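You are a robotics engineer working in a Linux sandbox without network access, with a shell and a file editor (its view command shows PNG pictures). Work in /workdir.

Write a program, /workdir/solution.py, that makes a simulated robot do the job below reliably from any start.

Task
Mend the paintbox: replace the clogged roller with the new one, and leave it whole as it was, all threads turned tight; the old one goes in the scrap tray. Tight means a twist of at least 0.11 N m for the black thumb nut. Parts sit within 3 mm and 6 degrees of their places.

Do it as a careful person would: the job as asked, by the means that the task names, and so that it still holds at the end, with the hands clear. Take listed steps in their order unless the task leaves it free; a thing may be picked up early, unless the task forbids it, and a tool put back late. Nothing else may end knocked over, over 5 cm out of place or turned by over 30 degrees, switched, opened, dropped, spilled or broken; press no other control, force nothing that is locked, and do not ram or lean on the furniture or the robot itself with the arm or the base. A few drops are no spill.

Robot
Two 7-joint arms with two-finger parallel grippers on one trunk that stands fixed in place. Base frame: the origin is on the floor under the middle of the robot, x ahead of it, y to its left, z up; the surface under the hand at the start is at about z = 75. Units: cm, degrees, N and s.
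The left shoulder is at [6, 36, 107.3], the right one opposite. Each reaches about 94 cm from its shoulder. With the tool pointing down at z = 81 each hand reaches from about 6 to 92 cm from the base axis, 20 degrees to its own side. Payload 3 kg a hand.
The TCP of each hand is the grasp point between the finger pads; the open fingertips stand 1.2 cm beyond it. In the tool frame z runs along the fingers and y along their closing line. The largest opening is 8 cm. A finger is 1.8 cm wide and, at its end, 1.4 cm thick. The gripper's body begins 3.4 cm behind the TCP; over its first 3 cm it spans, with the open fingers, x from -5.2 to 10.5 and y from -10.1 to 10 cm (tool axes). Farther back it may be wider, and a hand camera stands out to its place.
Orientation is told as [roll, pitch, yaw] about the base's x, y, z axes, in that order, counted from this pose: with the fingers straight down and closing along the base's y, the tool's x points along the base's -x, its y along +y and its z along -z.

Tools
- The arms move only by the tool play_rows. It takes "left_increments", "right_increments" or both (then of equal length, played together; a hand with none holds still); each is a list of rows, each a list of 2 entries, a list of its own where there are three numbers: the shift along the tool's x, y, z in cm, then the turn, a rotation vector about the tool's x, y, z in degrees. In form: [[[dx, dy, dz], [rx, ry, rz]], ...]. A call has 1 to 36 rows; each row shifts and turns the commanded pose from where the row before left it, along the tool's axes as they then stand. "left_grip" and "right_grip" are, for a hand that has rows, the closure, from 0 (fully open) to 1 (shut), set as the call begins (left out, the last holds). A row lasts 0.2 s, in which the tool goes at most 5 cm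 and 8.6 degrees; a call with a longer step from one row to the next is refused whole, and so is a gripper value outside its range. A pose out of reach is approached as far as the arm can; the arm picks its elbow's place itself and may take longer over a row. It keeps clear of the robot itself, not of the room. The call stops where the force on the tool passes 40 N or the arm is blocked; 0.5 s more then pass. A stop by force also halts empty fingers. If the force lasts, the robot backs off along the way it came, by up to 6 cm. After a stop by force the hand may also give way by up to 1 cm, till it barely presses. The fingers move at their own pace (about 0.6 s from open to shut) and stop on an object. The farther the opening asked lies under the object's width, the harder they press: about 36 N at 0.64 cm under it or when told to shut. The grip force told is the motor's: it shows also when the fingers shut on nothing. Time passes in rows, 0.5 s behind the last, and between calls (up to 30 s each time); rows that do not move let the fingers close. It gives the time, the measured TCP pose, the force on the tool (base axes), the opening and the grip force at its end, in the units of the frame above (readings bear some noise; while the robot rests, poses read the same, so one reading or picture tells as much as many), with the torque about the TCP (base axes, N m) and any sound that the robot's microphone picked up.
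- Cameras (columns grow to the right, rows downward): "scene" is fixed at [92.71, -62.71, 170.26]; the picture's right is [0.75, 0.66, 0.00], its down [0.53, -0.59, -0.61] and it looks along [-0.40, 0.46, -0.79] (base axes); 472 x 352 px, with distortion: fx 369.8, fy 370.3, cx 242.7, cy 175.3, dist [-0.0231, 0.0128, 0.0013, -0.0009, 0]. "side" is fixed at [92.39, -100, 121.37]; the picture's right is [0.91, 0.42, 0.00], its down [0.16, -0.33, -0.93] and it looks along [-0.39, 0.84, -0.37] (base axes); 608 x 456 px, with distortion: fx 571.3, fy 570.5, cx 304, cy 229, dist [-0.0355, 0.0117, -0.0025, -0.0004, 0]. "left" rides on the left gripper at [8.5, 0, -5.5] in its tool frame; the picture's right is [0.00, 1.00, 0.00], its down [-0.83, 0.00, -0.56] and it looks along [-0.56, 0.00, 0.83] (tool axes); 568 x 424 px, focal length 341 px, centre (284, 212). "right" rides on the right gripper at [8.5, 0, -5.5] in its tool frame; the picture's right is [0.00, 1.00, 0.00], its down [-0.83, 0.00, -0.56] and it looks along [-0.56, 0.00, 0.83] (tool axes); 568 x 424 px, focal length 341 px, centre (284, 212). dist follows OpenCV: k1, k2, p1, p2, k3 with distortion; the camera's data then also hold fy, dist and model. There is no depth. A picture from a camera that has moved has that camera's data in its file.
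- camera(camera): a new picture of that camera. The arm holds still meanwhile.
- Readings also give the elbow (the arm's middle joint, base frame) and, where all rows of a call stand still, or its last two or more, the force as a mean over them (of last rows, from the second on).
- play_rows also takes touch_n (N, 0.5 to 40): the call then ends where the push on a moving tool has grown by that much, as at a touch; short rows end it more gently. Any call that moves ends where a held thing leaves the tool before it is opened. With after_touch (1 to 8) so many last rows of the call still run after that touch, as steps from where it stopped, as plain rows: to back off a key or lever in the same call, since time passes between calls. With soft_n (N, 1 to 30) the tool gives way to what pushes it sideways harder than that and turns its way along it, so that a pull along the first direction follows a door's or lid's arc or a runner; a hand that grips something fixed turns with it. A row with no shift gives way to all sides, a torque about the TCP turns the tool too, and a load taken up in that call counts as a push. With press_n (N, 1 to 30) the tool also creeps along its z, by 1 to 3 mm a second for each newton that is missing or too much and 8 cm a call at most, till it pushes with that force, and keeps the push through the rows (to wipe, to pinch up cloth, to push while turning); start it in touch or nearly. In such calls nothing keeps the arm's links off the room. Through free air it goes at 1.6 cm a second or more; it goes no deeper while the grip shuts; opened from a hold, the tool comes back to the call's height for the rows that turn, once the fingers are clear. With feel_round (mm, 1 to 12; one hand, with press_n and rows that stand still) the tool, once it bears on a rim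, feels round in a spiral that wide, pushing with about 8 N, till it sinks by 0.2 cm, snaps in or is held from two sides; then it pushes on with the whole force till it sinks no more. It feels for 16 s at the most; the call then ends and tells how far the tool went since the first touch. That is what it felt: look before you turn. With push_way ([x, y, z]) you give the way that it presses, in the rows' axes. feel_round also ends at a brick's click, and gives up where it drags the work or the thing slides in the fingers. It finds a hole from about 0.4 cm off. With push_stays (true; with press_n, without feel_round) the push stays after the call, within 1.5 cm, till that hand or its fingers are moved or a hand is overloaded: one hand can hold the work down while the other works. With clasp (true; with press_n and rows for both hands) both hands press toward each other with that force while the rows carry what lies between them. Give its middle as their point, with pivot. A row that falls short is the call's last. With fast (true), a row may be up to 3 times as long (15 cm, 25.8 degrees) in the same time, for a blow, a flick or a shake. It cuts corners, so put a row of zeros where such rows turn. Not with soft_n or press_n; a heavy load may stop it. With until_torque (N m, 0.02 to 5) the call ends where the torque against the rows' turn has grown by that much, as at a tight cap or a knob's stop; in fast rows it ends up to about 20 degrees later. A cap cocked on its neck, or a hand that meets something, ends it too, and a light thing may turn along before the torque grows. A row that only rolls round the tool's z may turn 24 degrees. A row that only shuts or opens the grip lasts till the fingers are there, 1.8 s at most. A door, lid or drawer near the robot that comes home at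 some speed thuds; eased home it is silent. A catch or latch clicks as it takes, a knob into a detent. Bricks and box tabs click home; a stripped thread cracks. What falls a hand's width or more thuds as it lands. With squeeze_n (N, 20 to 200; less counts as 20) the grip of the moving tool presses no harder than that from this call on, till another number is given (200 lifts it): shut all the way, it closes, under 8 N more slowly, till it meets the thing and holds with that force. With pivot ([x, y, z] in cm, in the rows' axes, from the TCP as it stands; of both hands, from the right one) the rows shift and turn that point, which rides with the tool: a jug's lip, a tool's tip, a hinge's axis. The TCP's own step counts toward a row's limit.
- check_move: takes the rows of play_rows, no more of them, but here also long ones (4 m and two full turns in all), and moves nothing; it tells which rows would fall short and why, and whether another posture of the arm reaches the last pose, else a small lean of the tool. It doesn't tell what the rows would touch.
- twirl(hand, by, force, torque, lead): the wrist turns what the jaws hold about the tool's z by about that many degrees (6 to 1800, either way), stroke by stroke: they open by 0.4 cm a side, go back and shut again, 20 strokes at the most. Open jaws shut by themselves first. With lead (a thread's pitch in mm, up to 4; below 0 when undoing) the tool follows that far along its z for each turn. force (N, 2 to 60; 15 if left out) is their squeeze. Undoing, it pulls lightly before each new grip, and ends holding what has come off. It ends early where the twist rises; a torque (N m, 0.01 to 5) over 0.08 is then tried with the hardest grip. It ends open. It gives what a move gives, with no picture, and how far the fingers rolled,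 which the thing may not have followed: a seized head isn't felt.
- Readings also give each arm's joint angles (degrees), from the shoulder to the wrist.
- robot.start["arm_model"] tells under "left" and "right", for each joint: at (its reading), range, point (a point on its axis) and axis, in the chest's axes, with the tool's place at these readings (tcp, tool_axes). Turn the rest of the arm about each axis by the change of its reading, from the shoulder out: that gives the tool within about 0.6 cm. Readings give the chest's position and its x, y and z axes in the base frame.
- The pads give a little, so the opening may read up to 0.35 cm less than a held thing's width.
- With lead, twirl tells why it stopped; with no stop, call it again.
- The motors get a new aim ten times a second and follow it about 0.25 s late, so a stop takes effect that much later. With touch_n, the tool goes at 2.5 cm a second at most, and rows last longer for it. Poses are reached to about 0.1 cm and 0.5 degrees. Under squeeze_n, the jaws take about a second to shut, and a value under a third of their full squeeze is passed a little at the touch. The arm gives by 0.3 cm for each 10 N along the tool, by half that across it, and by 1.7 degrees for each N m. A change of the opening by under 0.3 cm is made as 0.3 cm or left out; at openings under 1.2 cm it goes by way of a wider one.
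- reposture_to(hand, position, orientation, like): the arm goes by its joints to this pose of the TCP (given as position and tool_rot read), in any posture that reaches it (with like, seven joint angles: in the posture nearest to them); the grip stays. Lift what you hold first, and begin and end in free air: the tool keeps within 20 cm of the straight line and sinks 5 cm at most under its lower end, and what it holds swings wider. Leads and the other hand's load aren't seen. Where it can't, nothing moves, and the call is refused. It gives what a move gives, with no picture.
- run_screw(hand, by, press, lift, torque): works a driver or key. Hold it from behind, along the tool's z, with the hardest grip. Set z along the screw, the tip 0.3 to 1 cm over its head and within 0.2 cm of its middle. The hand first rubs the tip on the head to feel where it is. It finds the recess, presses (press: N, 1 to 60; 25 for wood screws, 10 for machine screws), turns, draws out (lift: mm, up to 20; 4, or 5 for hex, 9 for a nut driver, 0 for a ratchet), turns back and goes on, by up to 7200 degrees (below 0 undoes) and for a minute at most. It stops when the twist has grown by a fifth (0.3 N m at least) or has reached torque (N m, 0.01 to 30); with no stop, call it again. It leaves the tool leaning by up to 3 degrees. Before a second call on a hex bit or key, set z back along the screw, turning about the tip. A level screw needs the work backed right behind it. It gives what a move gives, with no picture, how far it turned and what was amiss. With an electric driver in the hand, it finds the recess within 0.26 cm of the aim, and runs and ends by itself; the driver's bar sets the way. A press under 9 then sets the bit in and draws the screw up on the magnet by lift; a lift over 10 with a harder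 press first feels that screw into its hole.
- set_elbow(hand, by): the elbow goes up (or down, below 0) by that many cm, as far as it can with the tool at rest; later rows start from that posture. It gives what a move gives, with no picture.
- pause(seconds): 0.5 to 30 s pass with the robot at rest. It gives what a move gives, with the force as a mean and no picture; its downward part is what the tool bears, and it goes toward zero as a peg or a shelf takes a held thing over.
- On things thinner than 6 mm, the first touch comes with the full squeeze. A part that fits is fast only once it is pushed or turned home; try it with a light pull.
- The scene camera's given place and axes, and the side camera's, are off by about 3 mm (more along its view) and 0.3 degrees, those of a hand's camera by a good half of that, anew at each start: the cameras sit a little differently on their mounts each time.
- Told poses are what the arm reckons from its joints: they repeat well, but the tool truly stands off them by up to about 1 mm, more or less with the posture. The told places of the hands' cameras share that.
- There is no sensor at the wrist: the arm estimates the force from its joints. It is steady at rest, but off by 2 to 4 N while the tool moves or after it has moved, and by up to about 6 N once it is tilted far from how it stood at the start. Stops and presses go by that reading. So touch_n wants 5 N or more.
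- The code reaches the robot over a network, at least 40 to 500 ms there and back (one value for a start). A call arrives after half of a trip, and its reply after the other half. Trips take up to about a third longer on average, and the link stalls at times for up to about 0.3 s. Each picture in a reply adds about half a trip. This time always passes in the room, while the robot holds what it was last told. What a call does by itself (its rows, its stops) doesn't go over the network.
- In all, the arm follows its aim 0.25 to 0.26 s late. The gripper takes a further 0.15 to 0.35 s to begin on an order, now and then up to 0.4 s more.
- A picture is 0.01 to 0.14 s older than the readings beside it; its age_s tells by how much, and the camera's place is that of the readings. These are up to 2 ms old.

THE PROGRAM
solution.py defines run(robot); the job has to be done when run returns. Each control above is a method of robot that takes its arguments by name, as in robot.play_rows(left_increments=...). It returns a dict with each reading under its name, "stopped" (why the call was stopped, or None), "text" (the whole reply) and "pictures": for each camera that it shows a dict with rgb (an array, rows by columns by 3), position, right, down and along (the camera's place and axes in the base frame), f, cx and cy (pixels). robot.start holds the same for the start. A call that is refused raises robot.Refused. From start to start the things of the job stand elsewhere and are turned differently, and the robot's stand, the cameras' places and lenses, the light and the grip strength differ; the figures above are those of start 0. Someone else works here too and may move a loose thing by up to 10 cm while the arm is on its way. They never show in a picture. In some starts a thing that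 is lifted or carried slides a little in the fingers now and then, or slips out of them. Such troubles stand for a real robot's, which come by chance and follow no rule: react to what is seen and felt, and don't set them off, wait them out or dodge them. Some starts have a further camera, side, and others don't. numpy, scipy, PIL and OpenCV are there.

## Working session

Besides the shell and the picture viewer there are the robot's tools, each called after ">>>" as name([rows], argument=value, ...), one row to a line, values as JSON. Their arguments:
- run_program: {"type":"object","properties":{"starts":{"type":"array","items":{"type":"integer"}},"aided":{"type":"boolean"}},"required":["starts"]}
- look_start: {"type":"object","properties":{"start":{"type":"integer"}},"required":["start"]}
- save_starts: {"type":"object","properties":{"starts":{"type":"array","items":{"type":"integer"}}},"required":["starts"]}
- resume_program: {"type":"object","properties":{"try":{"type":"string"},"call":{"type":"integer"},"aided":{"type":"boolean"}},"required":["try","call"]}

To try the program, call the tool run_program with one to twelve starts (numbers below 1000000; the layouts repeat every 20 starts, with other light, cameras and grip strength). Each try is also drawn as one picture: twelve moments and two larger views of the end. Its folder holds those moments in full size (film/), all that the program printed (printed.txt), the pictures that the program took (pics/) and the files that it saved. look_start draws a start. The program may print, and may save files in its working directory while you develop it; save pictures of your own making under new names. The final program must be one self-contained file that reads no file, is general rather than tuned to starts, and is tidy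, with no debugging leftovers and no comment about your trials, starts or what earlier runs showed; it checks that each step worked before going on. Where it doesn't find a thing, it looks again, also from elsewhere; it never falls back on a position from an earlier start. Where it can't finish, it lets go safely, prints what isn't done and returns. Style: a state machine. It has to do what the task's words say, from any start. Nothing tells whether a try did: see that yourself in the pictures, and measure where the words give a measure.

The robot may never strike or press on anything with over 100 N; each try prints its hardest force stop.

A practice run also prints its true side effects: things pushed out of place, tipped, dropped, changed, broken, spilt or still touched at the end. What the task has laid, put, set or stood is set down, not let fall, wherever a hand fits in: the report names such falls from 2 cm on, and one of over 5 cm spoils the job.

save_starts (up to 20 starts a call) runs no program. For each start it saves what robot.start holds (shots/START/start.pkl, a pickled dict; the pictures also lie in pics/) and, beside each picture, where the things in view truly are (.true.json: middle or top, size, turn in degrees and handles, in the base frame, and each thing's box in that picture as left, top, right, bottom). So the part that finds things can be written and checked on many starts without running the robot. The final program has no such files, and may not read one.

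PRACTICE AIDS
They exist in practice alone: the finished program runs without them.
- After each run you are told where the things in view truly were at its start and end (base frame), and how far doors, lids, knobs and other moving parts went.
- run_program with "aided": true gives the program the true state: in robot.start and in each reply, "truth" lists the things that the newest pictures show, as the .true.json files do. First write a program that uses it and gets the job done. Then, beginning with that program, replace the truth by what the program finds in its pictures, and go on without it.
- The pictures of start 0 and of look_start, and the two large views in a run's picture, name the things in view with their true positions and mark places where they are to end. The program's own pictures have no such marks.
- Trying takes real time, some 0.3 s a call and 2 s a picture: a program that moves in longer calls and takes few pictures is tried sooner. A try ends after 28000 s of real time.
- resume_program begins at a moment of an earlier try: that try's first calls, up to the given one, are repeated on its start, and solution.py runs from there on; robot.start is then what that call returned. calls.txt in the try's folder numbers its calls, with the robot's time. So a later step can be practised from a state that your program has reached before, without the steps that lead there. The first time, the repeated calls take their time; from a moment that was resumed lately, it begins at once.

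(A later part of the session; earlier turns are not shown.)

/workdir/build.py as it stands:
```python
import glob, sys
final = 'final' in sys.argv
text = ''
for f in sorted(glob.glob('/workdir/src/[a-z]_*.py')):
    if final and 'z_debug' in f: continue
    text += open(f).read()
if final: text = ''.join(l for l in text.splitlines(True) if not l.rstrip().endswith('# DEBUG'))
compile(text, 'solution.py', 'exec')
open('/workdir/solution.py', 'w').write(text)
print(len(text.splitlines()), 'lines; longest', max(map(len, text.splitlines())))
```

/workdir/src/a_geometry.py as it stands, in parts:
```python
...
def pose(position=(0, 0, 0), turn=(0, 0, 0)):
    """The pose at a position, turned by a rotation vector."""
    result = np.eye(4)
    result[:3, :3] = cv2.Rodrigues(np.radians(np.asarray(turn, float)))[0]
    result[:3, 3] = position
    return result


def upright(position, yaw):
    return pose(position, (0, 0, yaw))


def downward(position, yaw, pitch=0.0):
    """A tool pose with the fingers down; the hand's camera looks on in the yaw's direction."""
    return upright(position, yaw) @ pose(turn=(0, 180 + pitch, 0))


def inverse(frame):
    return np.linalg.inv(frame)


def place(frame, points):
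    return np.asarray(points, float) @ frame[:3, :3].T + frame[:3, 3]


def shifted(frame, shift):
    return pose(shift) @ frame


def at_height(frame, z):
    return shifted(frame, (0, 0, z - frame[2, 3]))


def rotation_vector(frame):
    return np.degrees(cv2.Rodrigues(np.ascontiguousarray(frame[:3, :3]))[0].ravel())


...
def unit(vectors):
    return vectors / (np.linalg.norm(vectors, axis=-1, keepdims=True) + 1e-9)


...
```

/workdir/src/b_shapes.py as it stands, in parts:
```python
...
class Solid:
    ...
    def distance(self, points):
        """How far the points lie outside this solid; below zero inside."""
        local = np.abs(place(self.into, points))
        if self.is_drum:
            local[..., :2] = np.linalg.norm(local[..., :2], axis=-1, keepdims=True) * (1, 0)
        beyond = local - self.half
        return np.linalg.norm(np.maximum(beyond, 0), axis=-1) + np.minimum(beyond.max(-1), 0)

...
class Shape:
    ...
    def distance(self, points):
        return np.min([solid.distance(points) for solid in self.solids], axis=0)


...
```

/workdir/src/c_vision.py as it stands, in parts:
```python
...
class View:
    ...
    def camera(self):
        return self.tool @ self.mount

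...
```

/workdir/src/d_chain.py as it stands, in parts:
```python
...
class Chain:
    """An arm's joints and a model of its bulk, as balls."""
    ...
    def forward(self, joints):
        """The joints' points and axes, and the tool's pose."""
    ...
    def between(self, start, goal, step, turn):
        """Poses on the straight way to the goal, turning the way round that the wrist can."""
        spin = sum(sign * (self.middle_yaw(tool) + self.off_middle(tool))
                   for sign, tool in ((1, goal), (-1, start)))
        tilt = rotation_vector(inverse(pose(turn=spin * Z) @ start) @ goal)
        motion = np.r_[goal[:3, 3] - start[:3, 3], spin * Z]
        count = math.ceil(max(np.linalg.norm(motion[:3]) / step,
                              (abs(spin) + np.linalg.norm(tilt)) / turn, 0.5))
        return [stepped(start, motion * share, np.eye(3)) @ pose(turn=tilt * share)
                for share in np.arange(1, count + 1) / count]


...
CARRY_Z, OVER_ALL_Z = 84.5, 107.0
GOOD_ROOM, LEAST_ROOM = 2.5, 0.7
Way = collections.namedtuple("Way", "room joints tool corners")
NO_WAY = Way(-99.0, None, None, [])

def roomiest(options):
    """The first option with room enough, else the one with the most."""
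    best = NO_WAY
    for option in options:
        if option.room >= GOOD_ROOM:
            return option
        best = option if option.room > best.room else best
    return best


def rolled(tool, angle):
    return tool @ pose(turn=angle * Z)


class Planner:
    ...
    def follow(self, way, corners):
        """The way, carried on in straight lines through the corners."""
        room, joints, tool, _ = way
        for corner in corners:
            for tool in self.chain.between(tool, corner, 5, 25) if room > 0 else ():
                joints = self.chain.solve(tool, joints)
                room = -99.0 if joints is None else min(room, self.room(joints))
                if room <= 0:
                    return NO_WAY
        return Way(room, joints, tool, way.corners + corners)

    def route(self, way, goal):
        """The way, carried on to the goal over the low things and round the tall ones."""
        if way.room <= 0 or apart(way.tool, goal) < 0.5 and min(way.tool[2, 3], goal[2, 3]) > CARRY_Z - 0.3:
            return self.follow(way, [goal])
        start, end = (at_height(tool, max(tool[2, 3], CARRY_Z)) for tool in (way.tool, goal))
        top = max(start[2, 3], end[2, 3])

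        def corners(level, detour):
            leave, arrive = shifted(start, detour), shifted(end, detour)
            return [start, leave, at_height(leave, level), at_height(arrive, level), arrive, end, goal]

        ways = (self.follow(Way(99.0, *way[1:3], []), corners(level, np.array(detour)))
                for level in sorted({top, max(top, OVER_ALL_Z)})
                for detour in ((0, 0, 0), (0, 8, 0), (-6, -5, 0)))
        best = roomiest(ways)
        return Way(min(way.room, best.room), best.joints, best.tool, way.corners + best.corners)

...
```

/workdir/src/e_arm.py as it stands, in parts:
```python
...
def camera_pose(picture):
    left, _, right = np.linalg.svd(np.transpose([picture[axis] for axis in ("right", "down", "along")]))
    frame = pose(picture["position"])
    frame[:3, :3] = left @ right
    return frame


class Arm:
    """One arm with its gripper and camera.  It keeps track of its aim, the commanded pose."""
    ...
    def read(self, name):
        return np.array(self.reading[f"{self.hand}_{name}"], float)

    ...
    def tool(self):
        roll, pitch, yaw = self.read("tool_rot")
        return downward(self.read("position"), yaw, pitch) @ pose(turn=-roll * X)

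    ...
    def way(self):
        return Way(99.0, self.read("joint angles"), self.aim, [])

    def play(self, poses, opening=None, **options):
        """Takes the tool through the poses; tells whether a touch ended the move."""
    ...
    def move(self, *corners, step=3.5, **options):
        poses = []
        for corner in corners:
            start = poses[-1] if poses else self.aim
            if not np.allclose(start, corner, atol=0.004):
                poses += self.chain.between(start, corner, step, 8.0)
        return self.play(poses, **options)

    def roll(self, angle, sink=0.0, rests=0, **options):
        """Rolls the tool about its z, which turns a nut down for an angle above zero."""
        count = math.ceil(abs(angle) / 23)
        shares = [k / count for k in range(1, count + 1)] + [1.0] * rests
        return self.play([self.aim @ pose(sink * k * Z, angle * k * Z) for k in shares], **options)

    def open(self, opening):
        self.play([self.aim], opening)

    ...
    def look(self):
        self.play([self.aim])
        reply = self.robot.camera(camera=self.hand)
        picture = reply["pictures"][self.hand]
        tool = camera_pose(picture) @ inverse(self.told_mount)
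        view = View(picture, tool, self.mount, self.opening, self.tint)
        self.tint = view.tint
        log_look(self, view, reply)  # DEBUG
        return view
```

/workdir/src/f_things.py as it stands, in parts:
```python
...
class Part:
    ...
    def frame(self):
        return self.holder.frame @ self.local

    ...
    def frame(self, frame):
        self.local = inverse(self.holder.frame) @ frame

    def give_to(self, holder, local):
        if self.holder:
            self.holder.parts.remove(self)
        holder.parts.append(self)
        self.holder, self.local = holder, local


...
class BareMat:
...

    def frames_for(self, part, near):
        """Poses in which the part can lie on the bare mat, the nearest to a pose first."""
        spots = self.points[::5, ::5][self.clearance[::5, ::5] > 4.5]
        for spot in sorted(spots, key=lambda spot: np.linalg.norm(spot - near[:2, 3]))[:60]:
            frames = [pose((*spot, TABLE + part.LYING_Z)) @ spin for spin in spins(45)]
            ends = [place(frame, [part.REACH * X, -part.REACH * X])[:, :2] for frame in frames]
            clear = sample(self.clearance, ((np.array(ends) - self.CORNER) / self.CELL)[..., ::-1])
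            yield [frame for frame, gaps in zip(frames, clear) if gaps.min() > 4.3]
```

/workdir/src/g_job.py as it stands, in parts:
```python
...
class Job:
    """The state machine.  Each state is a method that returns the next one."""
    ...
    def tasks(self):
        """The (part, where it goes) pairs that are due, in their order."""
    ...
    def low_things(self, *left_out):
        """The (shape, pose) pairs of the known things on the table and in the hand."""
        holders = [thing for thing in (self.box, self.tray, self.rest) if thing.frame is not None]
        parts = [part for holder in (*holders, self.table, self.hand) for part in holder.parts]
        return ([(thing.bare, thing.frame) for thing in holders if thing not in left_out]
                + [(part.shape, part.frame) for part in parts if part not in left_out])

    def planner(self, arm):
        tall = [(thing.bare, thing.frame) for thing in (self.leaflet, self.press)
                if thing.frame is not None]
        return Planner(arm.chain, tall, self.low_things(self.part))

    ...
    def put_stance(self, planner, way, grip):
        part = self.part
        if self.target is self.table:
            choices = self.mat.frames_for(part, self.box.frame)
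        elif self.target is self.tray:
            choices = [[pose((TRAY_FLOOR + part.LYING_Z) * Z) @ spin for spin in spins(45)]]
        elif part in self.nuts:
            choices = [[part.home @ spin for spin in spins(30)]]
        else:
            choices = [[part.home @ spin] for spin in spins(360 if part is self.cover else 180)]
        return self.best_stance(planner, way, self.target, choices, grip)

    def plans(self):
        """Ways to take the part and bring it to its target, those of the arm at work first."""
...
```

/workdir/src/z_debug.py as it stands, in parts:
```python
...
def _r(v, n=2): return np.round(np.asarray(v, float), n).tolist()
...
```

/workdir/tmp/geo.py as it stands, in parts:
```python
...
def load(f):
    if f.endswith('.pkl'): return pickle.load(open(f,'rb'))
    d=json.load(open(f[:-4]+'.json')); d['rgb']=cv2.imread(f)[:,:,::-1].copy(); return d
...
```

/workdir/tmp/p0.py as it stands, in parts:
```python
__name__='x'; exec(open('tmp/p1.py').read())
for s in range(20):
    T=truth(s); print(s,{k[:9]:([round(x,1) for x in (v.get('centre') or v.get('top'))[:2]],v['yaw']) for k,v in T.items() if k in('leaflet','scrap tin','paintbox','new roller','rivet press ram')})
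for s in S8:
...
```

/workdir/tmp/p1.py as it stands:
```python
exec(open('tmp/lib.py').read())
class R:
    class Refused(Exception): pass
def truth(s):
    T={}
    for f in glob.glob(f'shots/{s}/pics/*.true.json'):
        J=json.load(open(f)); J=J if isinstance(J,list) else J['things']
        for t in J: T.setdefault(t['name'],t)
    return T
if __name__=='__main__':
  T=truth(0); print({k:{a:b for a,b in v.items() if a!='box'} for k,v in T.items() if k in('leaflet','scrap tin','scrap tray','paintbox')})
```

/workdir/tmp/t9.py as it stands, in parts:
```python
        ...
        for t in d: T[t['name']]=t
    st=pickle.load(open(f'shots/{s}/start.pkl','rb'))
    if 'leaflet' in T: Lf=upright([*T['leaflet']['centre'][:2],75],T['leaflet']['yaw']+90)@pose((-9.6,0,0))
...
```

```bash
cd /workdir; cat > tmp/p2.py <<'E'
__name__='x'; exec(open('tmp/p1.py').read())
def log_text(t): pass
def setup(s,shift=None):
    r=R(); r.start=pickle.load(open(f'shots/{s}/start.pkl','rb')); J=Job(r); T=truth(s)
    J.box.frame=upright([*T['paintbox']['centre'][:2],75],T['paintbox']['yaw'])
    J.rest.frame=upright([*T['new roller']['centre'][:2],75],T['new roller']['yaw'])
    J.tray.frame=upright([*T['scrap tin']['top'][:2],75],T['scrap tin']['yaw'])
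    if 'leaflet' in T: J.leaflet.frame=upright([*T['leaflet']['centre'][:2],75],T['leaflet']['yaw']+90)@pose((-9.6,0,0))
    if 'rivet press ram' in T: J.press.frame=pose([*T['rivet press ram']['centre'][:2],75])
    return J,T
class Mat(BareMat):
    def __init__(self,J):
        self.points = self.CORNER + self.CELL * np.dstack(np.indices(self.CELLS))
        P=np.dstack([self.points,np.full(self.CELLS,75.3)]); rx=J.press.frame[0,3] if J.press.frame is not None else 75
        ry=J.press.frame[1,3] if J.press.frame is not None else 30
        bare=(P[...,0]>max(rx-44,26))&(P[...,0]<rx-14)&(P[...,1]>ry-47)
        for sh,f in J.low_things(): bare&=sh.distance(place(inverse(f),P))>1.2
        self.clearance = self.CELL * cv2.distanceTransform(np.pad(bare, 1).astype(np.uint8), cv2.DIST_L2, 5)[1:-1, 1:-1]
def simulate(J):
    out=[]
    while J.tasks():
        J.part,J.target=J.tasks()[0]; J.mat=Mat(J); t=time.time(); p=roomiest(J.plans())
        if p.room<LEAST_ROOM: out.append('FAIL %s'%J.part.name); break
        J.arm=p.arm; put=J.put_stance(J.planner(p.arm),p.stance.way,p.grip); pts,_,tool=p.arm.chain.forward(p.joints)
        sw=unit(np.cross(Z,tool[:3,3]-p.arm.chain.shoulder))@(pts[3]-p.arm.chain.shoulder)
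        hi=max(c[2,3] for c in put.way.corners)
        out.append('%s%d:%.1f/%d%s%s'%(p.arm.hand[0].upper(),round(sw),p.room,max(p.stance.stroke,put.stroke),'^' if hi>90 else '',' (%.0fs)'%(time.time()-t) if time.time()-t>3 else ''))
        J.part.give_to(J.target,put.local)
    return ' '.join(out)
if len(sys.argv)<2:
  for s in range(20):
    J,T=setup(s); print(s,'L' if 'leaflet' in T else '-','P' if J.press.frame is not None else '-',simulate(J),flush=True)
E
time python3 tmp/p2.py
```

```text
0 - P L0:5.1/270 L0:4.7/270 L0:11.4/0 L0:4.3/0 L0:5.5/0 L0:11.4/0 L10:4.7/270 L0:5.1/270
1 - P L0:2.6/270 L0:3.9/270 L0:7.1/0 L0:4.3/0 L0:5.5/0 FAIL cover
2 L P L0:3.9/270 L0:4.2/270 L0:6.0/0 L0:5.5/0 L0:4.2/0 L-10:6.0/0 L0:4.2/270 L10:3.9/270
3 L P L0:3.9/270 L0:5.2/270 L0:7.1/0 L0:4.2/0 L0:2.8/0 L0:7.1/0 L10:5.2/90 L0:3.0/270
4 L P L0:2.8/270 L0:3.7/270 L0:3.9/0 L0:5.2/0 R10:3.1/0 R0:3.9/0 R0:7.1/270 R0:4.5/270
5 - P L0:2.7/270 L0:2.6/270 L0:7.1/0 L0:5.5/0 L0:5.2/0 L0:7.1/0 L0:2.6/270 L0:2.7/270
6 - P L0:4.3/270 L0:4.5/270 L0:7.1/0 L0:4.9/0 L0:5.5/0 L0:7.1/0 L0:4.5/270 L0:4.3/270
7 L P L0:3.2/270 L0:3.9/270 L0:5.7/0 L0:5.0/0 L0:3.9/0 L0:5.7/0 L0:3.9/270 L0:3.2/270
8 L P L0:2.9/270 R0:5.6/270 R0:5.4/0 R0:5.4/0 R10:5.3/0 R0:5.4/0 R0:3.7/270 R0:3.9/270
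9 - P L0:2.9/270 L0:2.9/270 L0:9.8/0 L0:5.5/0 L0:5.5/0 L0:9.8/0 L0:2.5/270 L0:2.9/270
10 L P L0:3.9/270 L0:2.5/270 L0:8.6/0 L0:5.4/0 L0:2.5/0 L0:8.7/0 L0:2.5/270 L0:3.9/270
11 L P L0:3.1/270 R10:2.4/90 (97s) R0:6.9/0 R0:5.3/0 R0:5.5/0 R0:7.2/0 L0:2.5/90 (5s) L0:3.1/270
12 - P L0:3.6/270 L0:3.5/270 L0:2.8/0 L0:3.9/0 L0:5.5/0 L0:2.8/0 L0:2.9/270 L0:3.6/270
13 L P L0:4.0/270 L0:4.2/270 L0:7.1/0 L0:5.3/0 L0:2.7/0 L0:7.1/0 L0:4.2/270 L10:4.0/180
14 L P L0:3.4/270 L0:4.9/270 L0:4.2/0 L0:5.5/0 L0:5.5/0 L0:4.2/0 L0:4.9/270 L0:3.4/270
15 L P L0:5.3/270 L0:7.2/270 L0:5.3/0 L0:2.7/0 L0:2.7/0 L0:5.3/0 L10:7.2/270 L0:5.3/270
16 - P L0:3.0/270 (4s) L0:4.8/270 L0:8.7/0^ L0:4.1/0 L0:3.3/0 L20:8.7/0 L0:4.3/270 L0:3.4/270
17 - P L0:3.2/270 L0:4.6/270 L0:5.7/0 L0:2.5/0 L0:5.5/0 L0:5.7/0 L0:3.7/270 L10:3.2/180
18 L P L0:3.3/270 L0:2.5/270 L0:11.0/0 L0:5.5/0 L0:4.5/0 L0:11.4/0 L0:2.5/270 L0:3.3/270
19 - P L0:2.8/270 (3s) L0:5.6/270 L0:7.2/0 L0:3.0/0 L0:5.3/0 L0:7.2/0 L0:2.5/270 L0:2.8/270
real	2m59.189s
user	2m55.173s
sys	0m0.578s
```

```bash
cd /workdir; python3 - <<'E'
s=open('src/d_chain.py').read()
old=s[s.index('def roomiest'):s.index('def rolled')]
new='''def roomiest(options):
    """The first option with room enough, else the roomiest; the demand sinks as the search goes on."""
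    best = NO_WAY
    for count, option in enumerate(options):
        best = option if option.room > best.room else best
        if best.room >= max(GOOD_ROOM - 0.04 * count, 2 * LEAST_ROOM):
            break
    return best


'''
s=s.replace(old,new)
old=s[s.index('        top = max(start[2, 3]'):s.index('        best = roomiest(ways)')]
new='''        lowest = CARRY_Z + (7 if abs(start[2, 3] - end[2, 3]) > 10 else 0)

        def corners(level, detour):
            leave, arrive = shifted(start, detour), shifted(end, detour)
            across = [at_height(tool, max(tool[2, 3], level)) for tool in (leave, arrive)]
            return [start, leave, *across, arrive, end, goal]

        ways = (self.follow(Way(99.0, way.joints, way.tool, []), corners(level, detour))
                for level in (lowest, OVER_ALL_Z) for detour in ((0, 0, 0), (0, 8, 0), (-6, -5, 0)))
'''
s=s.replace(old,new)
s=s.replace('''            for tool in self.chain.between(tool, corner, 5, 25) if room > 0 else ():
''','''            for tool in self.chain.between(tool, corner, 5, 25):
''')
s=s.replace('''        room, joints, tool, _ = way
''','''        room, joints, tool, _ = way
        if room <= 0:
            return NO_WAY
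''')
s=s.replace('''                              (abs(spin) + np.linalg.norm(tilt)) / turn, 0.5))''','''                              (abs(spin) + np.linalg.norm(tilt)) / turn) - 0.002)''')
s=s.replace('''                for share in np.arange(1, count + 1) / count]''','''                for share in np.linspace(0, 1, count + 1)[1:]]''')
open('src/d_chain.py','w').write(s)
s=open('src/e_arm.py').read()
s=s.replace('''            start = poses[-1] if poses else self.aim
            if not np.allclose(start, corner, atol=0.004):
                poses += self.chain.between(start, corner, step, 8.0)
''','''            poses += self.chain.between(poses[-1] if poses else self.aim, corner, step, 8.0)
''')
s=s.replace('''        self.tint = view.tint
''','''        self.tint, self.aim = view.tint, tool
''')
open('src/e_arm.py','w').write(s)
s=open('src/f_things.py').read()
old=s[s.index('    def frames_for'):s.index('            frames = [pose((*spot')]
new='''    def frames_for(self, part, box, shoulder):
        """Spot by spot, the poses in which the part can lie on bare mat, handy to the box."""
        spots = self.points[::5, ::5][self.clearance[::5, ::5] > 4.5]
        from_box, from_shoulder = (np.linalg.norm(spots - point[:2], axis=1) for point in (box, shoulder))
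        costs = np.abs(from_box - 17) + 0.3 * np.abs(from_shoulder - 45)
        for spot in spots[np.argsort(costs)[:60]]:
'''
s=s.replace(old,new)
open('src/f_things.py','w').write(s)
s=open('src/g_job.py').read()
s=s.replace("self.mat.frames_for(part, self.box.frame)","self.mat.frames_for(part, self.box.frame[:3, 3], planner.chain.shoulder)")
open('src/g_job.py','w').write(s)
E
time python3 tmp/p2.py
```

```text
0 - P L0:2.7/270 L0:6.3/270 L0:10.4/0 L0:4.3/0 L0:5.5/0 L0:10.4/0 L0:6.3/270 L0:2.7/270
1 - P L0:3.9/270 L0:4.5/270 L0:2.8/0 L0:4.3/0 L0:5.5/0 L0:2.8/0^ L0:4.5/270 L0:4.6/270
2 L P L0:3.6/270 L0:7.0/270 L0:7.6/0 L0:5.5/0 L0:4.1/0 L0:7.6/0 L0:7.0/270 L0:2.9/270
3 L P L0:5.6/270 L0:2.5/270 L0:4.7/0 L0:4.2/0 L0:5.5/0 L0:4.7/0 L0:2.5/270 L0:5.6/270
4 L P L0:6.2/270 L0:8.1/270 L0:8.6/0 L0:5.4/0 R0:2.2/0 R0:8.6/0 R0:8.6/270 R0:6.2/270
5 - P L0:4.1/270 L0:2.8/270 L0:7.1/0 L0:5.3/0 L0:5.5/0 L0:7.1/0 L0:2.8/270 L0:4.1/270
6 - P L0:5.6/270 L0:5.7/270 L0:7.6/0 L0:4.9/0 L0:5.5/0 L0:7.6/0 L0:4.0/270 L0:5.6/270
7 L P L0:9.7/270 L0:4.4/270 L0:10.0/0 L0:5.0/0 L0:4.4/0 L0:7.8/0 L0:5.6/270 L0:9.7/270
8 L P L0:7.0/270 R0:5.1/270 R0:10.4/0 R0:5.4/0 R10:5.3/0 R0:10.5/0 R0:5.4/270 R0:7.0/270
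9 - P L0:9.0/270 L0:2.5/270 L0:9.4/0 L0:5.5/0 L0:5.5/0 L0:9.4/0 L0:2.5/270 L0:9.0/270
10 L P L0:7.1/270 R0:2.9/270 R0:3.8/0 R0:5.3/0 R0:2.6/0 R0:3.8/0 R0:2.9/270 R0:7.2/270
11 L P L0:5.5/270 L10:2.2/270 L0:6.5/0 L0:4.7/0 R0:5.5/0 R0:7.2/0 L10:2.2/270 L0:5.5/270
12 - P L0:3.5/270 L0:3.6/270 L0:2.7/0 L0:3.9/0 L0:5.5/0 L0:2.7/0 L0:3.6/270 L0:2.9/270
13 L P L0:3.5/270 L0:3.7/270 L0:5.7/0 L0:5.3/0 L0:2.7/0 L0:5.7/0 L0:3.7/270 L0:3.5/270
14 L P L0:6.8/270 L0:5.7/270 L0:11.2/0 L0:2.5/0 L0:2.9/0 L0:11.4/0 L0:5.6/270 L0:6.8/270
15 L P L0:4.3/270 L0:3.1/270 L0:12.4/0 L0:2.7/0 L0:2.6/0 L0:12.5/0 L0:2.7/270 L0:4.3/270
16 - P L0:4.8/270 L0:6.7/270 L0:8.7/0^ L0:4.1/0 L0:4.0/0 L10:8.7/0^ L0:6.6/270 L0:4.3/270
17 - P L0:2.9/270 L0:6.2/270 L0:3.5/0 L0:2.5/0 L0:5.5/0 L0:3.5/0 L0:5.0/270 L0:2.9/270
18 L P L0:8.7/270 L0:3.1/270 L0:7.3/0 L0:5.5/0 L0:5.5/0 L0:7.3/0 L0:3.1/270 L0:8.7/270
19 - P L0:5.9/270 L0:11.0/270 L0:11.8/0 L0:3.0/0 L0:5.3/0 L0:11.8/0 L0:11.0/270 L0:5.9/270
real	0m39.262s
user	0m37.324s
sys	0m0.598s
```

```bash
cd /workdir; python3 build.py
```

```text
1488 lines; longest 227
```

>>> run_program(starts=[0,28], aided=true)

```text
start 0: the program ran to its end; ended at 55 s after 27 calls; force stops 0; side effects: none; picture: runs/011_start0/film.png
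truly, at the start (base frame, cm): paintbox middle [48.9, 2.5, 77.8], turned 44.0 degrees; new roller middle [56.2, -17.4, 77.7], turned 81.0 degrees; roller cover middle [48.9, 2.5, 80.0], turned 44.0 degrees; black thumb nut middle [45.2, -1.1, 80.2], turned 44.0 degrees; black thumb nut middle [52.6, 6.2, 80.2], turned 44.0 degrees; clogged roller middle [48.9, 2.5, 78.4], turned 44.0 degrees; scrap tin top [39.8, 23.2, 75.4], turned -59.0 degrees; rivet press lever middle [72.8, 33.4, 103.9], turned to -0.0 degrees (shut 0.0, open 55.0); rivet press ram middle [69.0, 30.0, 89.5], slid to -0.0 (shut 0.0, open 2.6); hot stamp lever middle [71.9, 57.6, 105.0], turned to -0.0 degrees (shut 0.0, open 55.0); hot stamp ram middle [70.0, 53.5, 87.2], slid to -0.0 (shut 0.0, open 2.6); nylon mallet middle [64.3, 41.3, 77.0], turned -1.0 degrees; hot stamp press middle [67.2, 53.5, 86.2], turned 90.0 degrees; roller rest middle [56.2, -17.4, 76.4], turned 81.0 degrees; crooked brown whisker middle [60.9, 20.9, 75.6], turned 144.0 degrees; brown whisker middle [58.8, 20.4, 75.6], turned -62.0 degrees
truly, at the end (base frame, cm): paintbox middle [48.9, 2.5, 77.8], turned 44.0 degrees; new roller middle [56.2, -17.4, 77.7], turned 81.0 degrees; roller cover middle [48.9, 2.5, 80.0], turned 44.0 degrees; black thumb nut middle [45.2, -1.1, 80.2], turned 44.0 degrees; black thumb nut middle [52.6, 6.2, 80.2], turned 44.0 degrees; clogged roller middle [48.9, 2.5, 78.4], turned 44.0 degrees; brown cat holder middle [59.4, 18.0, 75.3], turned 96.0 degrees; pattern sheet middle [68.8, 4.6, 75.0], its own corners [[75.2, 4.9, 75.2], [70.6, 10.7, 75.0], [62.3, 4.2, 75.0], [66.9, -1.6, 75.0]], 100% lying open; memo pad middle [68.8, 5.6, 75.4], turned 136.0 degrees; roller rest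 middle [56.2, -17.4, 76.4], turned 81.0 degrees; scrap tray middle [39.8, 23.2, 76.4], turned -59.0 degrees; leather patch middle [68.7, -10.4, 75.6], turned 105.0 degrees; leather patch middle [68.7, -10.5, 75.4], turned 106.0 degrees; leather patch middle [68.7, -10.5, 75.2], turned 107.0 degrees; leather thread caddy middle [78.1, -0.6, 78.1], turned 90.0 degrees; order note middle [76.6, 8.7, 75.1], its own corners [[80.8, 3.9, 75.0], [79.7, 14.4, 75.0], [72.4, 13.6, 75.0], [73.5, 3.2, 75.4]], 100% lying open
truly, parts that move: rivet press lever turns from 0 (shut) to 55 (open) degrees: -0 at the start, -0 to -0 on the way, -0 at the end; rivet press ram slides from 0 (shut) to 26 (open) mm: -0 at the start, -0 to -0 on the way, -0 at the end; hot stamp lever turns from 0 (shut) to 55 (open) degrees: -0 at the start, -0 to -0 on the way, -0 at the end; hot stamp ram slides from 0 (shut) to 26 (open) mm: -0 at the start, -0 to -0 on the way, -0 at the end
0 SURVEY  left
    v1 survey paintbox [49.07, 2.51, 75.0] yaw 44.6 s0.92 c0.69 v1.00 m0.76  T[48.9, 2.5, 77.8] 44.0/0
    v1 survey roller rest [56.49, -17.57, 75.0] yaw 81.3 s0.81 c0.61 v1.00 m0.63  
    v1 survey scrap tray [39.78, 23.4, 75.0] yaw 31.6 s0.84 c0.99 v1.00 m0.84  
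    v1 survey leaflet [31.37, 10.37, 75.0] yaw 1.6 s0.43 c0.40 v0.89 m0.27  
    v1 survey press [69.12, 30.13, 75.0] yaw -0.0 s0.97 c0.50 v1.00 m0.69  T[69.0, 30.0, 89.5] None/None
    v2 survey paintbox [48.81, 2.52, 75.0] yaw 44.7 s0.93 c0.85 v1.00 m0.85  T[48.9, 2.5, 77.8] 44.0/0
    v2 survey roller rest [56.24, -17.32, 75.0] yaw 81.3 s0.75 c0.59 v1.00 m0.58  T[56.2, -17.4, 76.4] 81.0/0
    v2 survey scrap tray [60.67, -41.04, 75.0] yaw -0.3 s0.66 c0.75 v1.00 m0.57  
    v2 survey leaflet [33.11, -45.11, 75.0] yaw 2.6 s0.85 c0.80 v0.65 m0.76  T[42.7, -44.7, 88.3] -88.0/0
23 CHOOSE  left
39 PLAN second nut left
    plan left room 2.6 joints [2.0, -2.0, 30.0, 104.0, 12.0, 95.0, 31.0] stroke 270 cpu 20
    posture left [2.0, -2.0, 30.0, 104.0, 12.0, 95.0, 31.0] -> [12.0, -2.0, 21.0, 104.0, 12.0, 95.0, 32.0] None
42 CALIBRATE second nut left
    v4 sight paintbox [48.81, 2.54, 75.29] yaw 44.7 s0.91 c0.96 v0.91 m0.90  T[48.9, 2.5, 77.8] 44.0/0
    v5 sight paintbox [48.89, 2.75, 75.31] yaw 44.8 s0.90 c0.83 v1.00 m0.81  T[48.9, 2.5, 77.8] 44.0/0
    v6 sight paintbox [49.07, 2.69, 75.32] yaw 44.7 s0.94 c0.92 v0.92 m0.90  T[48.9, 2.5, 77.8] 44.0/0
    v7 sight paintbox [48.98, 2.45, 75.28] yaw 44.7 s0.93 c0.81 v1.00 m0.84  T[48.9, 2.5, 77.8] 44.0/0
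    mount [-0.14, -0.04, 0.33] [0.06, -0.08, -0.01] box [48.93, 2.62, 75.0] [[0.01, -0.0, -0.01], [0.01, 0.02, 0.03], [-0.01, 0.01, 0.01], [-0.03, -0.01, -0.03]] T[48.9, 2.5, 77.8] 44.0/0
55 PLAN second nut left
    plan right room 2.8 joints [3.0, -2.0, 30.0, 104.0, 12.0, 95.0, 31.0] stroke 270 cpu 22
Trouble in state plan: the arm has no free way
55 RECOVER second nut left
55 GIVE_UP second nut left
Not finished: the second nut isn't done; the first nut isn't done; the cover isn't done; the clogged roller isn't done; the new roller isn't done

start 28: the program ran to its end; ended at 285 s after 174 calls; force stops 0; side effects: none; picture: runs/011_start28/film.png
truly, at the start (base frame, cm): paintbox middle [63.9, -11.5, 77.8], turned 109.0 degrees; new roller middle [67.4, -26.1, 77.7], turned 85.0 degrees; roller cover middle [63.9, -11.5, 80.0], turned 109.0 degrees; black thumb nut middle [65.5, -16.4, 80.2], turned 109.0 degrees; black thumb nut middle [62.2, -6.5, 80.2], turned 109.0 degrees; clogged roller middle [63.9, -11.5, 78.4], turned 109.0 degrees; scrap tin top [48.9, 10.7, 75.4], turned -129.0 degrees; leaflet middle [51.7, -54.5, 88.3], turned -83.0 degrees; scrap tray middle [48.9, 10.7, 76.4], turned -129.0 degrees; roller rest middle [67.4, -26.1, 76.4], turned 85.0 degrees; brown whisker middle [68.8, 10.5, 75.6], turned -62.0 degrees
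truly, at the end (base frame, cm): paintbox middle [63.8, -11.6, 77.8], turned 108.0 degrees; new roller middle [67.4, -26.1, 77.7], turned 85.0 degrees; roller cover middle [63.8, -11.6, 80.0], turned 108.0 degrees; black thumb nut middle [65.5, -16.5, 80.4], turned -135.0 degrees; black thumb nut middle [47.7, -17.7, 75.7], turned 101.0 degrees; clogged roller middle [63.9, -11.6, 78.4], turned 108.0 degrees; roller rest middle [67.4, -26.1, 76.4], turned 85.0 degrees; leather patch middle [78.7, -20.3, 75.6], turned 105.0 degrees; leather patch middle [78.7, -20.5, 75.4], turned 107.0 degrees; leather patch middle [78.8, -20.1, 75.3], turned 104.0 degrees; leather patch middle [78.7, -20.2, 75.1], turned 105.0 degrees; leather patch middle [78.7, -20.5, 75.2], turned 107.0 degrees; pattern sheet middle [78.8, -5.4, 75.0], its own corners [[85.2, -5.1, 75.2], [80.6, 0.7, 75.0], [72.3, -5.8, 75.0], [76.9, -11.6, 75.0]], 100% lying open; memo pad middle [78.8, -4.3, 75.4], turned 136.0 degrees; brown whisker middle [69.4, 5.5, 75.6], turned 74.0 degrees; thread spool middle [87.9, -11.7, 77.4], turned 58.0 degrees
truly, parts that move: rivet press lever turns from 0 (shut) to 55 (open) degrees: -0 at the start, -0 to -0 on the way, -0 at the end; rivet press ram slides from 0 (shut) to 26 (open) mm: -0 at the start, -0 to -0 on the way, -0 at the end; hot stamp lever turns from 0 (shut) to 55 (open) degrees: -0 at the start, -0 to -0 on the way, -0 at the end
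 78.9 s0.74 c0.83 v0.96 m0.68  T[62.3, -6.6, 80.8] 45.0/0
    turned 2455 height 0.581
    v25 height second nut [62.15, -6.4, 80.87] yaw 78.9 s0.73 c0.86 v0.96 m0.68  T[62.3, -6.6, 80.8] -45.0/0
    turned 2725 height 0.611
212 LIFT second nut right
    v26 in hand second nut [62.31, -6.52, 83.53] yaw -11.7 s0.80 c0.93 v0.77 m0.77 grip [0.0, -0.015, 0.96] [0.0, 1.3, -0.0] T[62.2, -6.6, 83.6] 0.0/1
215 CARRY second nut right
    v27 in hand second nut [47.32, -17.48, 77.69] yaw 90.0 s0.72 c0.93 v0.77 m0.69 grip [0.0, -0.033, 1.006] [-0.0, -4.3, -0.0] T[47.4, -17.8, 77.9] 101.0/2
220 SET_DOWN second nut right
    over err [0.24, -0.08, 1.65] [-0.1, -0.2, 0.3] F [-0.3, -0.9, -0.5] open 2.15
    down err [0.23, -0.09, -0.12] [-0.0, -0.2, -0.1] F [-1.5, 1.5, 1.8] open 2.15
224 RELEASE second nut right
    v28 sight second nut [47.6, -17.7, 75.7] yaw 90.0 s0.81 c0.68 v1.00 m0.67  T[47.7, -17.7, 75.7] 101.0/0
228 CHOOSE second nut right
233 PLAN first nut right
    plan right room 5.7 joints [2.0, -2.0, 30.0, 104.0, 12.0, 95.0, 31.0] stroke 270 cpu 26
    posture right [2.0, -2.0, 30.0, 104.0, 12.0, 95.0, 31.0] -> [12.0, -2.0, 21.0, 104.0, 11.0, 95.0, 31.0] None
235 APPROACH first nut right
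    v30 sight paintbox [63.77, -11.44, 74.99] yaw 108.9 s0.92 c0.81 v0.78 m0.83  T[63.9, -11.5, 77.8] 109.0/0
    v31 gauge [63.789, -11.449, 75.033] yaw 108.85 tilt [-0.01, -0.05] moved [0.023, -0.009, 0.043] sup [0.93, 0.86] whole 0.88 T[63.9, -11.5, 77.8] 109.0/0
    at part err [0.07, -0.14, 0.0] [0.1, -0.1, -0.2] F [0.6, 1.5, 0.9] open 2.74
249 UNSCREW first nut right
    v32 height first nut [65.48, -16.39, 80.14] yaw 49.0 s0.82 c0.87 v0.96 m0.77  T[65.5, -16.4, 80.2] 109.0/0
    turned 0 height -0.018
    v33 height first nut [65.42, -16.47, 80.11] yaw 48.7 s0.78 c0.91 v0.96 m0.75  T[65.5, -16.4, 80.2] 133.0/0
    turned 25 height -0.023
    v34 height first nut [65.4, -16.48, 80.25] yaw 48.5 s0.81 c0.89 v0.97 m0.77  T[65.5, -16.5, 80.3] 44.0/0
    turned 295 height 0.048
    v35 height first nut [65.4, -16.47, 80.32] yaw 48.6 s0.82 c0.88 v0.98 m0.77  T[65.5, -16.5, 80.4] -45.0/0
    turned 565 height 0.051
    v36 height first nut [65.43, -16.43, 80.42] yaw 48.2 s0.82 c0.89 v0.96 m0.77  T[65.5, -16.5, 80.4] -135.0/0
    turned 835 height 0.056
Trouble in state unscrew: the first nut doesn't turn
285 RECOVER first nut right
285 GIVE_UP first nut right
Not finished: the first nut isn't done; the cover isn't done; the clogged roller isn't done; the new roller isn't done
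```

```bash
cd /workdir; cat runs/011_start28/printed.txt | cut -c1-220 | head -80
```

```text
0 SURVEY  left
    v1 survey paintbox [63.87, -11.13, 75.0] yaw 108.8 s0.88 c0.48 v1.00 m0.61  T[63.9, -11.5, 77.8] 109.0/0
    v1 survey roller rest [67.52, -25.79, 75.0] yaw 85.4 s0.92 c0.82 v0.21 m0.29  
    v1 survey scrap tray [48.83, 11.07, 75.0] yaw -38.5 s0.84 c0.99 v1.00 m0.84  
    v1 survey leaflet [34.9, 2.0, 75.0] yaw 1.1 s0.39 c0.41 v0.75 m0.25  
    v1 survey press [78.79, 20.35, 75.0] yaw -0.0 s0.98 c0.64 v1.00 m0.78  T[79.0, 20.0, 89.5] None/None
    v2 survey paintbox [63.56, -11.43, 75.0] yaw 108.8 s0.85 c0.86 v1.00 m0.79  T[63.9, -11.5, 77.8] 109.0/0
    v2 survey roller rest [67.1, -26.01, 75.0] yaw 84.4 s0.75 c0.75 v1.00 m0.65  
    v2 survey scrap tray [48.56, 10.92, 75.0] yaw -38.5 s0.90 c1.00 v1.00 m0.90  
    v2 survey leaflet [42.03, -55.73, 75.0] yaw 6.9 s0.88 c0.84 v0.47 m0.62  
    v2 survey press [78.51, 19.37, 75.0] yaw 0.0 s0.94 c0.90 v0.88 m0.89  
24 CHOOSE  left
39 PLAN second nut left
    plan left room 6.3 joints [4.0, -2.0, 29.0, 104.0, 12.0, 95.0, 31.0] stroke 270 cpu 20
    posture left [4.0, -2.0, 29.0, 104.0, 12.0, 95.0, 31.0] -> [27.0, -2.0, 6.0, 104.0, 11.0, 95.0, 32.0] None
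42 CALIBRATE second nut left
    v4 sight paintbox [63.6, -11.22, 74.93] yaw 108.7 s0.93 c0.86 v0.97 m0.86  T[63.9, -11.5, 77.8] 109.0/0
    v5 sight paintbox [63.95, -11.27, 74.92] yaw 108.7 s0.89 c0.85 v0.94 m0.82  T[63.9, -11.5, 77.8] 109.0/0
    v6 sight paintbox [63.89, -11.59, 74.97] yaw 108.7 s0.92 c0.78 v0.99 m0.82  T[63.9, -11.5, 77.8] 109.0/0
    v7 sight paintbox [63.54, -11.52, 74.94] yaw 108.7 s0.93 c0.85 v0.91 m0.85  T[63.9, -11.5, 77.8] 109.0/0
    mount [-0.03, -0.22, -0.1] [0.04, 0.25, 0.03] box [63.74, -11.4, 75.0] [[-0.0, -0.01, -0.0], [0.01, -0.0, -0.02], [0.02, -0.0, 0.03], [-0.0, 0.01, 0.01]] T[63.9, -11.5, 77.8] 109.0/0
54 PLAN second nut left
    plan right room 5.2 joints [3.0, -2.0, 29.0, 104.0, 12.0, 95.0, 31.0] stroke 270 cpu 22
    posture right [3.0, -2.0, 29.0, 104.0, 12.0, 95.0, 31.0] -> [11.0, -2.0, 21.0, 104.0, 11.0, 95.0, 32.0] None
67 CALIBRATE second nut right
    v8 sight paintbox [64.01, -11.38, 75.04] yaw 108.8 s0.90 c0.75 v1.00 m0.78  T[63.9, -11.5, 77.8] 109.0/0
    v9 sight paintbox [63.89, -11.56, 75.05] yaw 108.8 s0.89 c0.88 v0.93 m0.84  T[63.9, -11.5, 77.8] 109.0/0
    v10 sight paintbox [63.66, -11.42, 75.0] yaw 108.9 s0.93 c0.80 v1.00 m0.83  T[63.9, -11.5, 77.8] 109.0/0
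    v11 sight paintbox [63.77, -11.2, 75.05] yaw 108.8 s0.86 c0.84 v0.93 m0.79  T[63.9, -11.5, 77.8] 109.0/0
    mount [-0.17, 0.02, 0.04] [0.12, -0.04, -0.01] box [63.83, -11.39, 75.0] [[0.02, -0.03, 0.0], [0.0, 0.01, 0.02], [0.02, 0.01, -0.03], [-0.01, 0.01, 0.02]] T[63.9, -11.5, 77.8] 109.0/0
83 PLAN second nut right
    plan right room 5.2 joints [2.0, -2.0, 31.0, 104.0, 12.0, 95.0, 31.0] stroke 270 cpu 24
    posture right [2.0, -2.0, 31.0, 104.0, 12.0, 95.0, 31.0] -> [22.0, -2.0, 11.0, 104.0, 11.0, 95.0, 32.0] None
89 APPROACH second nut right
    v12 sight paintbox [63.85, -11.38, 75.0] yaw 108.9 s0.91 c0.86 v0.90 m0.85  T[63.9, -11.5, 77.8] 109.0/0
    v13 gauge [63.86, -11.368, 74.998] yaw 108.78 tilt [-0.21, -0.06] moved [0.009, 0.011, -0.006] sup [0.9, 0.79] whole 0.77 T[63.9, -11.5, 77.8] 109.0/0
    at part err [0.1, -0.03, 0.0] [0.2, -0.1, -0.4] F [2.0, 0.2, 1.9] open 2.75
101 UNSCREW second nut right
    v14 height second nut [62.16, -6.42, 80.22] yaw 78.8 s0.71 c0.93 v0.97 m0.68  T[62.2, -6.5, 80.2] 109.0/0
    turned 0 height 0.015
    v15 height second nut [62.16, -6.47, 80.21] yaw 78.8 s0.73 c0.91 v0.97 m0.70  T[62.2, -6.5, 80.2] 134.0/0
    turned 25 height 0.024
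    v16 height second nut [62.14, -6.42, 80.31] yaw 78.8 s0.77 c0.90 v0.96 m0.74  T[62.2, -6.5, 80.3] 44.0/0
    turned 295 height 0.067
    v17 height second nut [62.15, -6.41, 80.44] yaw 78.8 s0.68 c0.91 v0.97 m0.65  T[62.3, -6.5, 80.4] -46.0/0
    turned 565 height 0.168
    v18 height second nut [62.12, -6.39, 80.5] yaw 78.8 s0.68 c0.90 v0.98 m0.64  T[62.2, -6.5, 80.4] -135.0/0
    turned 835 height 0.212
    v19 height second nut [62.12, -6.38, 80.57] yaw 78.9 s0.72 c0.89 v0.95 m0.68  T[62.2, -6.5, 80.5] 135.0/0
    turned 1105 height 0.267
    v20 height second nut [62.08, -6.38, 80.71] yaw 79.0 s0.74 c0.86 v0.97 m0.68  T[62.2, -6.6, 80.6] 45.0/0
    turned 1375 height 0.371
    v21 height second nut [62.11, -6.39, 80.73] yaw 78.9 s0.77 c0.84 v0.95 m0.71  T[62.2, -6.5, 80.7] -45.0/0
    turned 1645 height 0.403
    v22 height second nut [62.12, -6.35, 80.85] yaw 78.8 s0.71 c0.86 v0.97 m0.66  T[62.3, -6.5, 80.7] -135.0/0
    turned 1915 height 0.489
    v23 height second nut [62.1, -6.32, 80.98] yaw 79.0 s0.65 c0.86 v0.93 m0.60  T[62.3, -6.5, 80.8] 135.0/0
    turned 2185 height 0.586
    v24 height second nut [62.12, -6.37, 80.89] yaw 78.9 s0.74 c0.83 v0.96 m0.68  T[62.3, -6.6, 80.8] 45.0/0
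    turned 2455 height 0.581
    v25 height second nut [62.15, -6.4, 80.87] yaw 78.9 s0.73 c0.86 v0.96 m0.68  T[62.3, -6.6, 80.8] -45.0/0
    turned 2725 height 0.611
212 LIFT second nut right
    v26 in hand second nut [62.31, -6.52, 83.53] yaw -11.7 s0.80 c0.93 v0.77 m0.77 grip [0.0, -0.015, 0.96] [0.0, 1.3, -0.0] T[62.2, -6.6, 83.6] 0.0/1
215 CARRY second nut right
    v27 in hand second nut [47.32, -17.48, 77.69] yaw 90.0 s0.72 c0.93 v0.77 m0.69 grip [0.0, -0.033, 1.006] [-0.0, -4.3, -0.0] T[47.4, -17.8, 77.9] 101.0/2
220 SET_DOWN second nut right
    over err [0.24, -0.08, 1.65] [-0.1, -0.2, 0.3] F [-0.3, -0.9, -0.5] open 2.15
    down err [0.23, -0.09, -0.12] [-0.0, -0.2, -0.1] F [-1.5, 1.5, 1.8] open 2.15
224 RELEASE second nut right
    v28 sight second nut [47.6, -17.7, 75.7] yaw 90.0 s0.81 c0.68 v1.00 m0.67  T[47.7, -17.7, 75.7] 101.0/0
228 CHOOSE second nut right
233 PLAN first nut right
    plan right room 5.7 joints [2.0, -2.0, 30.0, 104.0, 12.0, 95.0, 31.0] stroke 270 cpu 26
    posture right [2.0, -2.0, 30.0, 104.0, 12.0, 95.0, 31.0] -> [12.0, -2.0, 21.0, 104.0, 11.0, 95.0, 31.0] None
235 APPROACH first nut right
    v30 sight paintbox [63.77, -11.44, 74.99] yaw 108.9 s0.92 c0.81 v0.78 m0.83  T[63.9, -11.5, 77.8] 109.0/0
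    v31 gauge [63.789, -11.449, 75.033] yaw 108.85 tilt [-0.01, -0.05] moved [0.023, -0.009, 0.043] sup [0.93, 0.86] whole 0.88 T[63.9, -11.5, 77.8] 109.0/0
    at part err [0.07, -0.14, 0.0] [0.1, -0.1, -0.2] F [0.6, 1.5, 0.9] open 2.74
249 UNSCREW first nut right
```

```bash
cd /workdir; grep -n "" runs/011_start28/calls.txt | sed -n '128,150p' | tr '\n' ';'; cat > dev/x1.py <<'E'
import pickle
def run(robot):
    class Fake: pass
    real = robot.start
    a = Arm.__new__(Arm); a.robot, a.hand, a.reading, a.side = robot, "right", real, -1
    a.chain = Chain(START, "right"); a.aim = a.tool
    t0 = Arm.__new__(Arm); t0.hand, t0.reading = "right", START
    a.told_mount = a.mount = inverse(t0.tool) @ camera_pose(START["pictures"]["right"]); a.tint = None
    a._mind_aim = lambda reset: None
    def show(tag):
        print(tag, "err", _r((a.tool - a.aim)[:3, 3]), _r(rotation_vector(a.tool @ inverse(a.aim))), "F", _r(a.read("force"), 1), _r(a.read("joint angles"), 1))
    def cam():
        p = robot.camera(camera="right")["pictures"]["right"]; T = camera_pose(p) @ inverse(a.told_mount)
        print("   cam-tool", _r((T - a.tool)[:3, 3], 3), _r(rotation_vector(T @ inverse(a.tool))))
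    cam()
    for yaw in (49, -41):
        a.move(downward((58, -3, 92), yaw)); a.move(downward((58, -3, 86), yaw)); show("arrive"); cam()
        for k in range(3): a.play([a.aim]); show("still")
        for k in range(3): a.move(shifted(a.aim, -0.6 * Z), step=0.3); show("down")
        for k in range(3): a.move(shifted(a.aim, -0.6 * Z), step=0.15, touch_n=8); show("touchdown")
        cam()
        for d in ((0.05, 0, 0), (0.05, 0, 0), (0, 0.05, 0), (0, 0.05, 0), (-0.1, -0.1, 0)): a.move(shifted(a.aim, d)); show("nudge %s" % (d,))
        a.move(shifted(a.aim, -0.6 * Z), step=0.15); show("down")
        for d in (135, -270, 270, -135): a.roll(d * 0.7); show("roll %d" % d)
        a.move(shifted(a.aim, 3 * Z), step=0.7); show("up")
E
python3 - <<'E'
import pickle,glob
st=pickle.load(open('/workdir/shots/8/start.pkl','rb'))
import json,numpy as np
p=json.load(open('/workdir/runs/011_start28/pics/000_right.json'))
print(p); print({k:v for k,v in st.items() if k.startswith('right')})
E
```

```text
128:128 219.5 s play_rows;129:129 219.6 s camera;130:130 220.4 s play_rows;131:131 223.9 s play_rows;132:132 225.3 s play_rows;133:133 226.7 s play_rows;134:134 227.5 s play_rows;135:135 227.6 s camera;136:136 232.0 s play_rows;137:137 232.8 s play_rows;138:138 232.8 s camera;139:139 233.8 s play_rows;140:140 234.8 s reposture_to;141:141 239.8 s play_rows;142:142 240.6 s play_rows;143:143 240.7 s camera;144:144 244.5 s play_rows;145:145 245.3 s play_rows;146:146 245.4 s camera;147:147 246.9 s play_rows;148:148 248.7 s play_rows;149:149 249.5 s play_rows;150:150 249.6 s camera;{'position': [34.75, -28.89, 112.12], 'right': [-0.004, 1.0, -0.0024], 'down': [0.8264, 0.0046, 0.563], 'along': [0.563, 0.0002, -0.8264], 'f': 340.7, 'cx': 284.0, 'cy': 212.0, 'age_s': 0.113}
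{'right_position': [39.82, -27.8, 100.54], 'right_tool_rot': [0.1, 0.1, -0.1], 'right_force': [0.0, 0.0, 0.0], 'right_ft_torque': [0.0, -0.01, -0.01], 'right_opening': 7.99, 'right_grasp_force': 0.0, 'right_joint angles': [7.5, -31.2, 6.2, 159.4, 4.2, 51.8, 10.4], 'right_elbow': [-3.41, -36.31, 138.61]}
```

```bash
cd /workdir; cat > dev/x1.py <<'E'
def run(robot):
  for hand, spot, yaws in (("right", (62, -6), (49, -41)), ("left", (55, -4), (-60,))):
    a = Arm(robot, hand)
    a._mind_aim = lambda reset: None
    def show(tag):
        print(tag, "err", _r((a.tool - a.aim)[:3, 3]), _r(rotation_vector(a.tool @ inverse(a.aim)),1), "F", _r(a.read("force"), 1))
    def cam():
        p = robot.camera(camera=hand)["pictures"][hand]; T = camera_pose(p) @ inverse(a.told_mount)
        print("   cam-tool", _r((T - a.tool)[:3, 3], 3), _r(rotation_vector(T @ inverse(a.tool))))
    a.move(at_height(a.aim, 118)); a.move(downward((50, 0, 115), 0))
    for yaw in yaws:
        a.move(downward((*spot, 94), yaw)); a.move(downward((*spot, 88), yaw)); show("arrive"); cam()
        for k in range(2): a.play([a.aim]); show("still")
        for k in range(2): a.move(shifted(a.aim, -0.6 * Z), step=0.3); show("down")
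        for k in range(2): a.move(shifted(a.aim, -0.6 * Z), step=0.15, touch_n=8); show("touchdown")
        cam()
        for d in ((0.05, 0, 0), (0.05, 0, 0), (0, 0.05, 0), (-0.1, -0.05, 0)): a.move(shifted(a.aim, d)); show("nudge %s" % (d,))
        a.move(shifted(a.aim, -0.6 * Z), step=0.15); show("down")
        for d in (90, -180, 180, -90): a.roll(d); show("roll %d" % d)
        a.move(shifted(a.aim, 3 * Z), step=0.7); show("up")
    a.move(downward((45, 0, 110), 0)); a.move(downward((33, 45 * a.side, 120), 0))
E
python3 build.py; cat dev/x1.py >> solution.py
```

```text
1488 lines; longest 227
```

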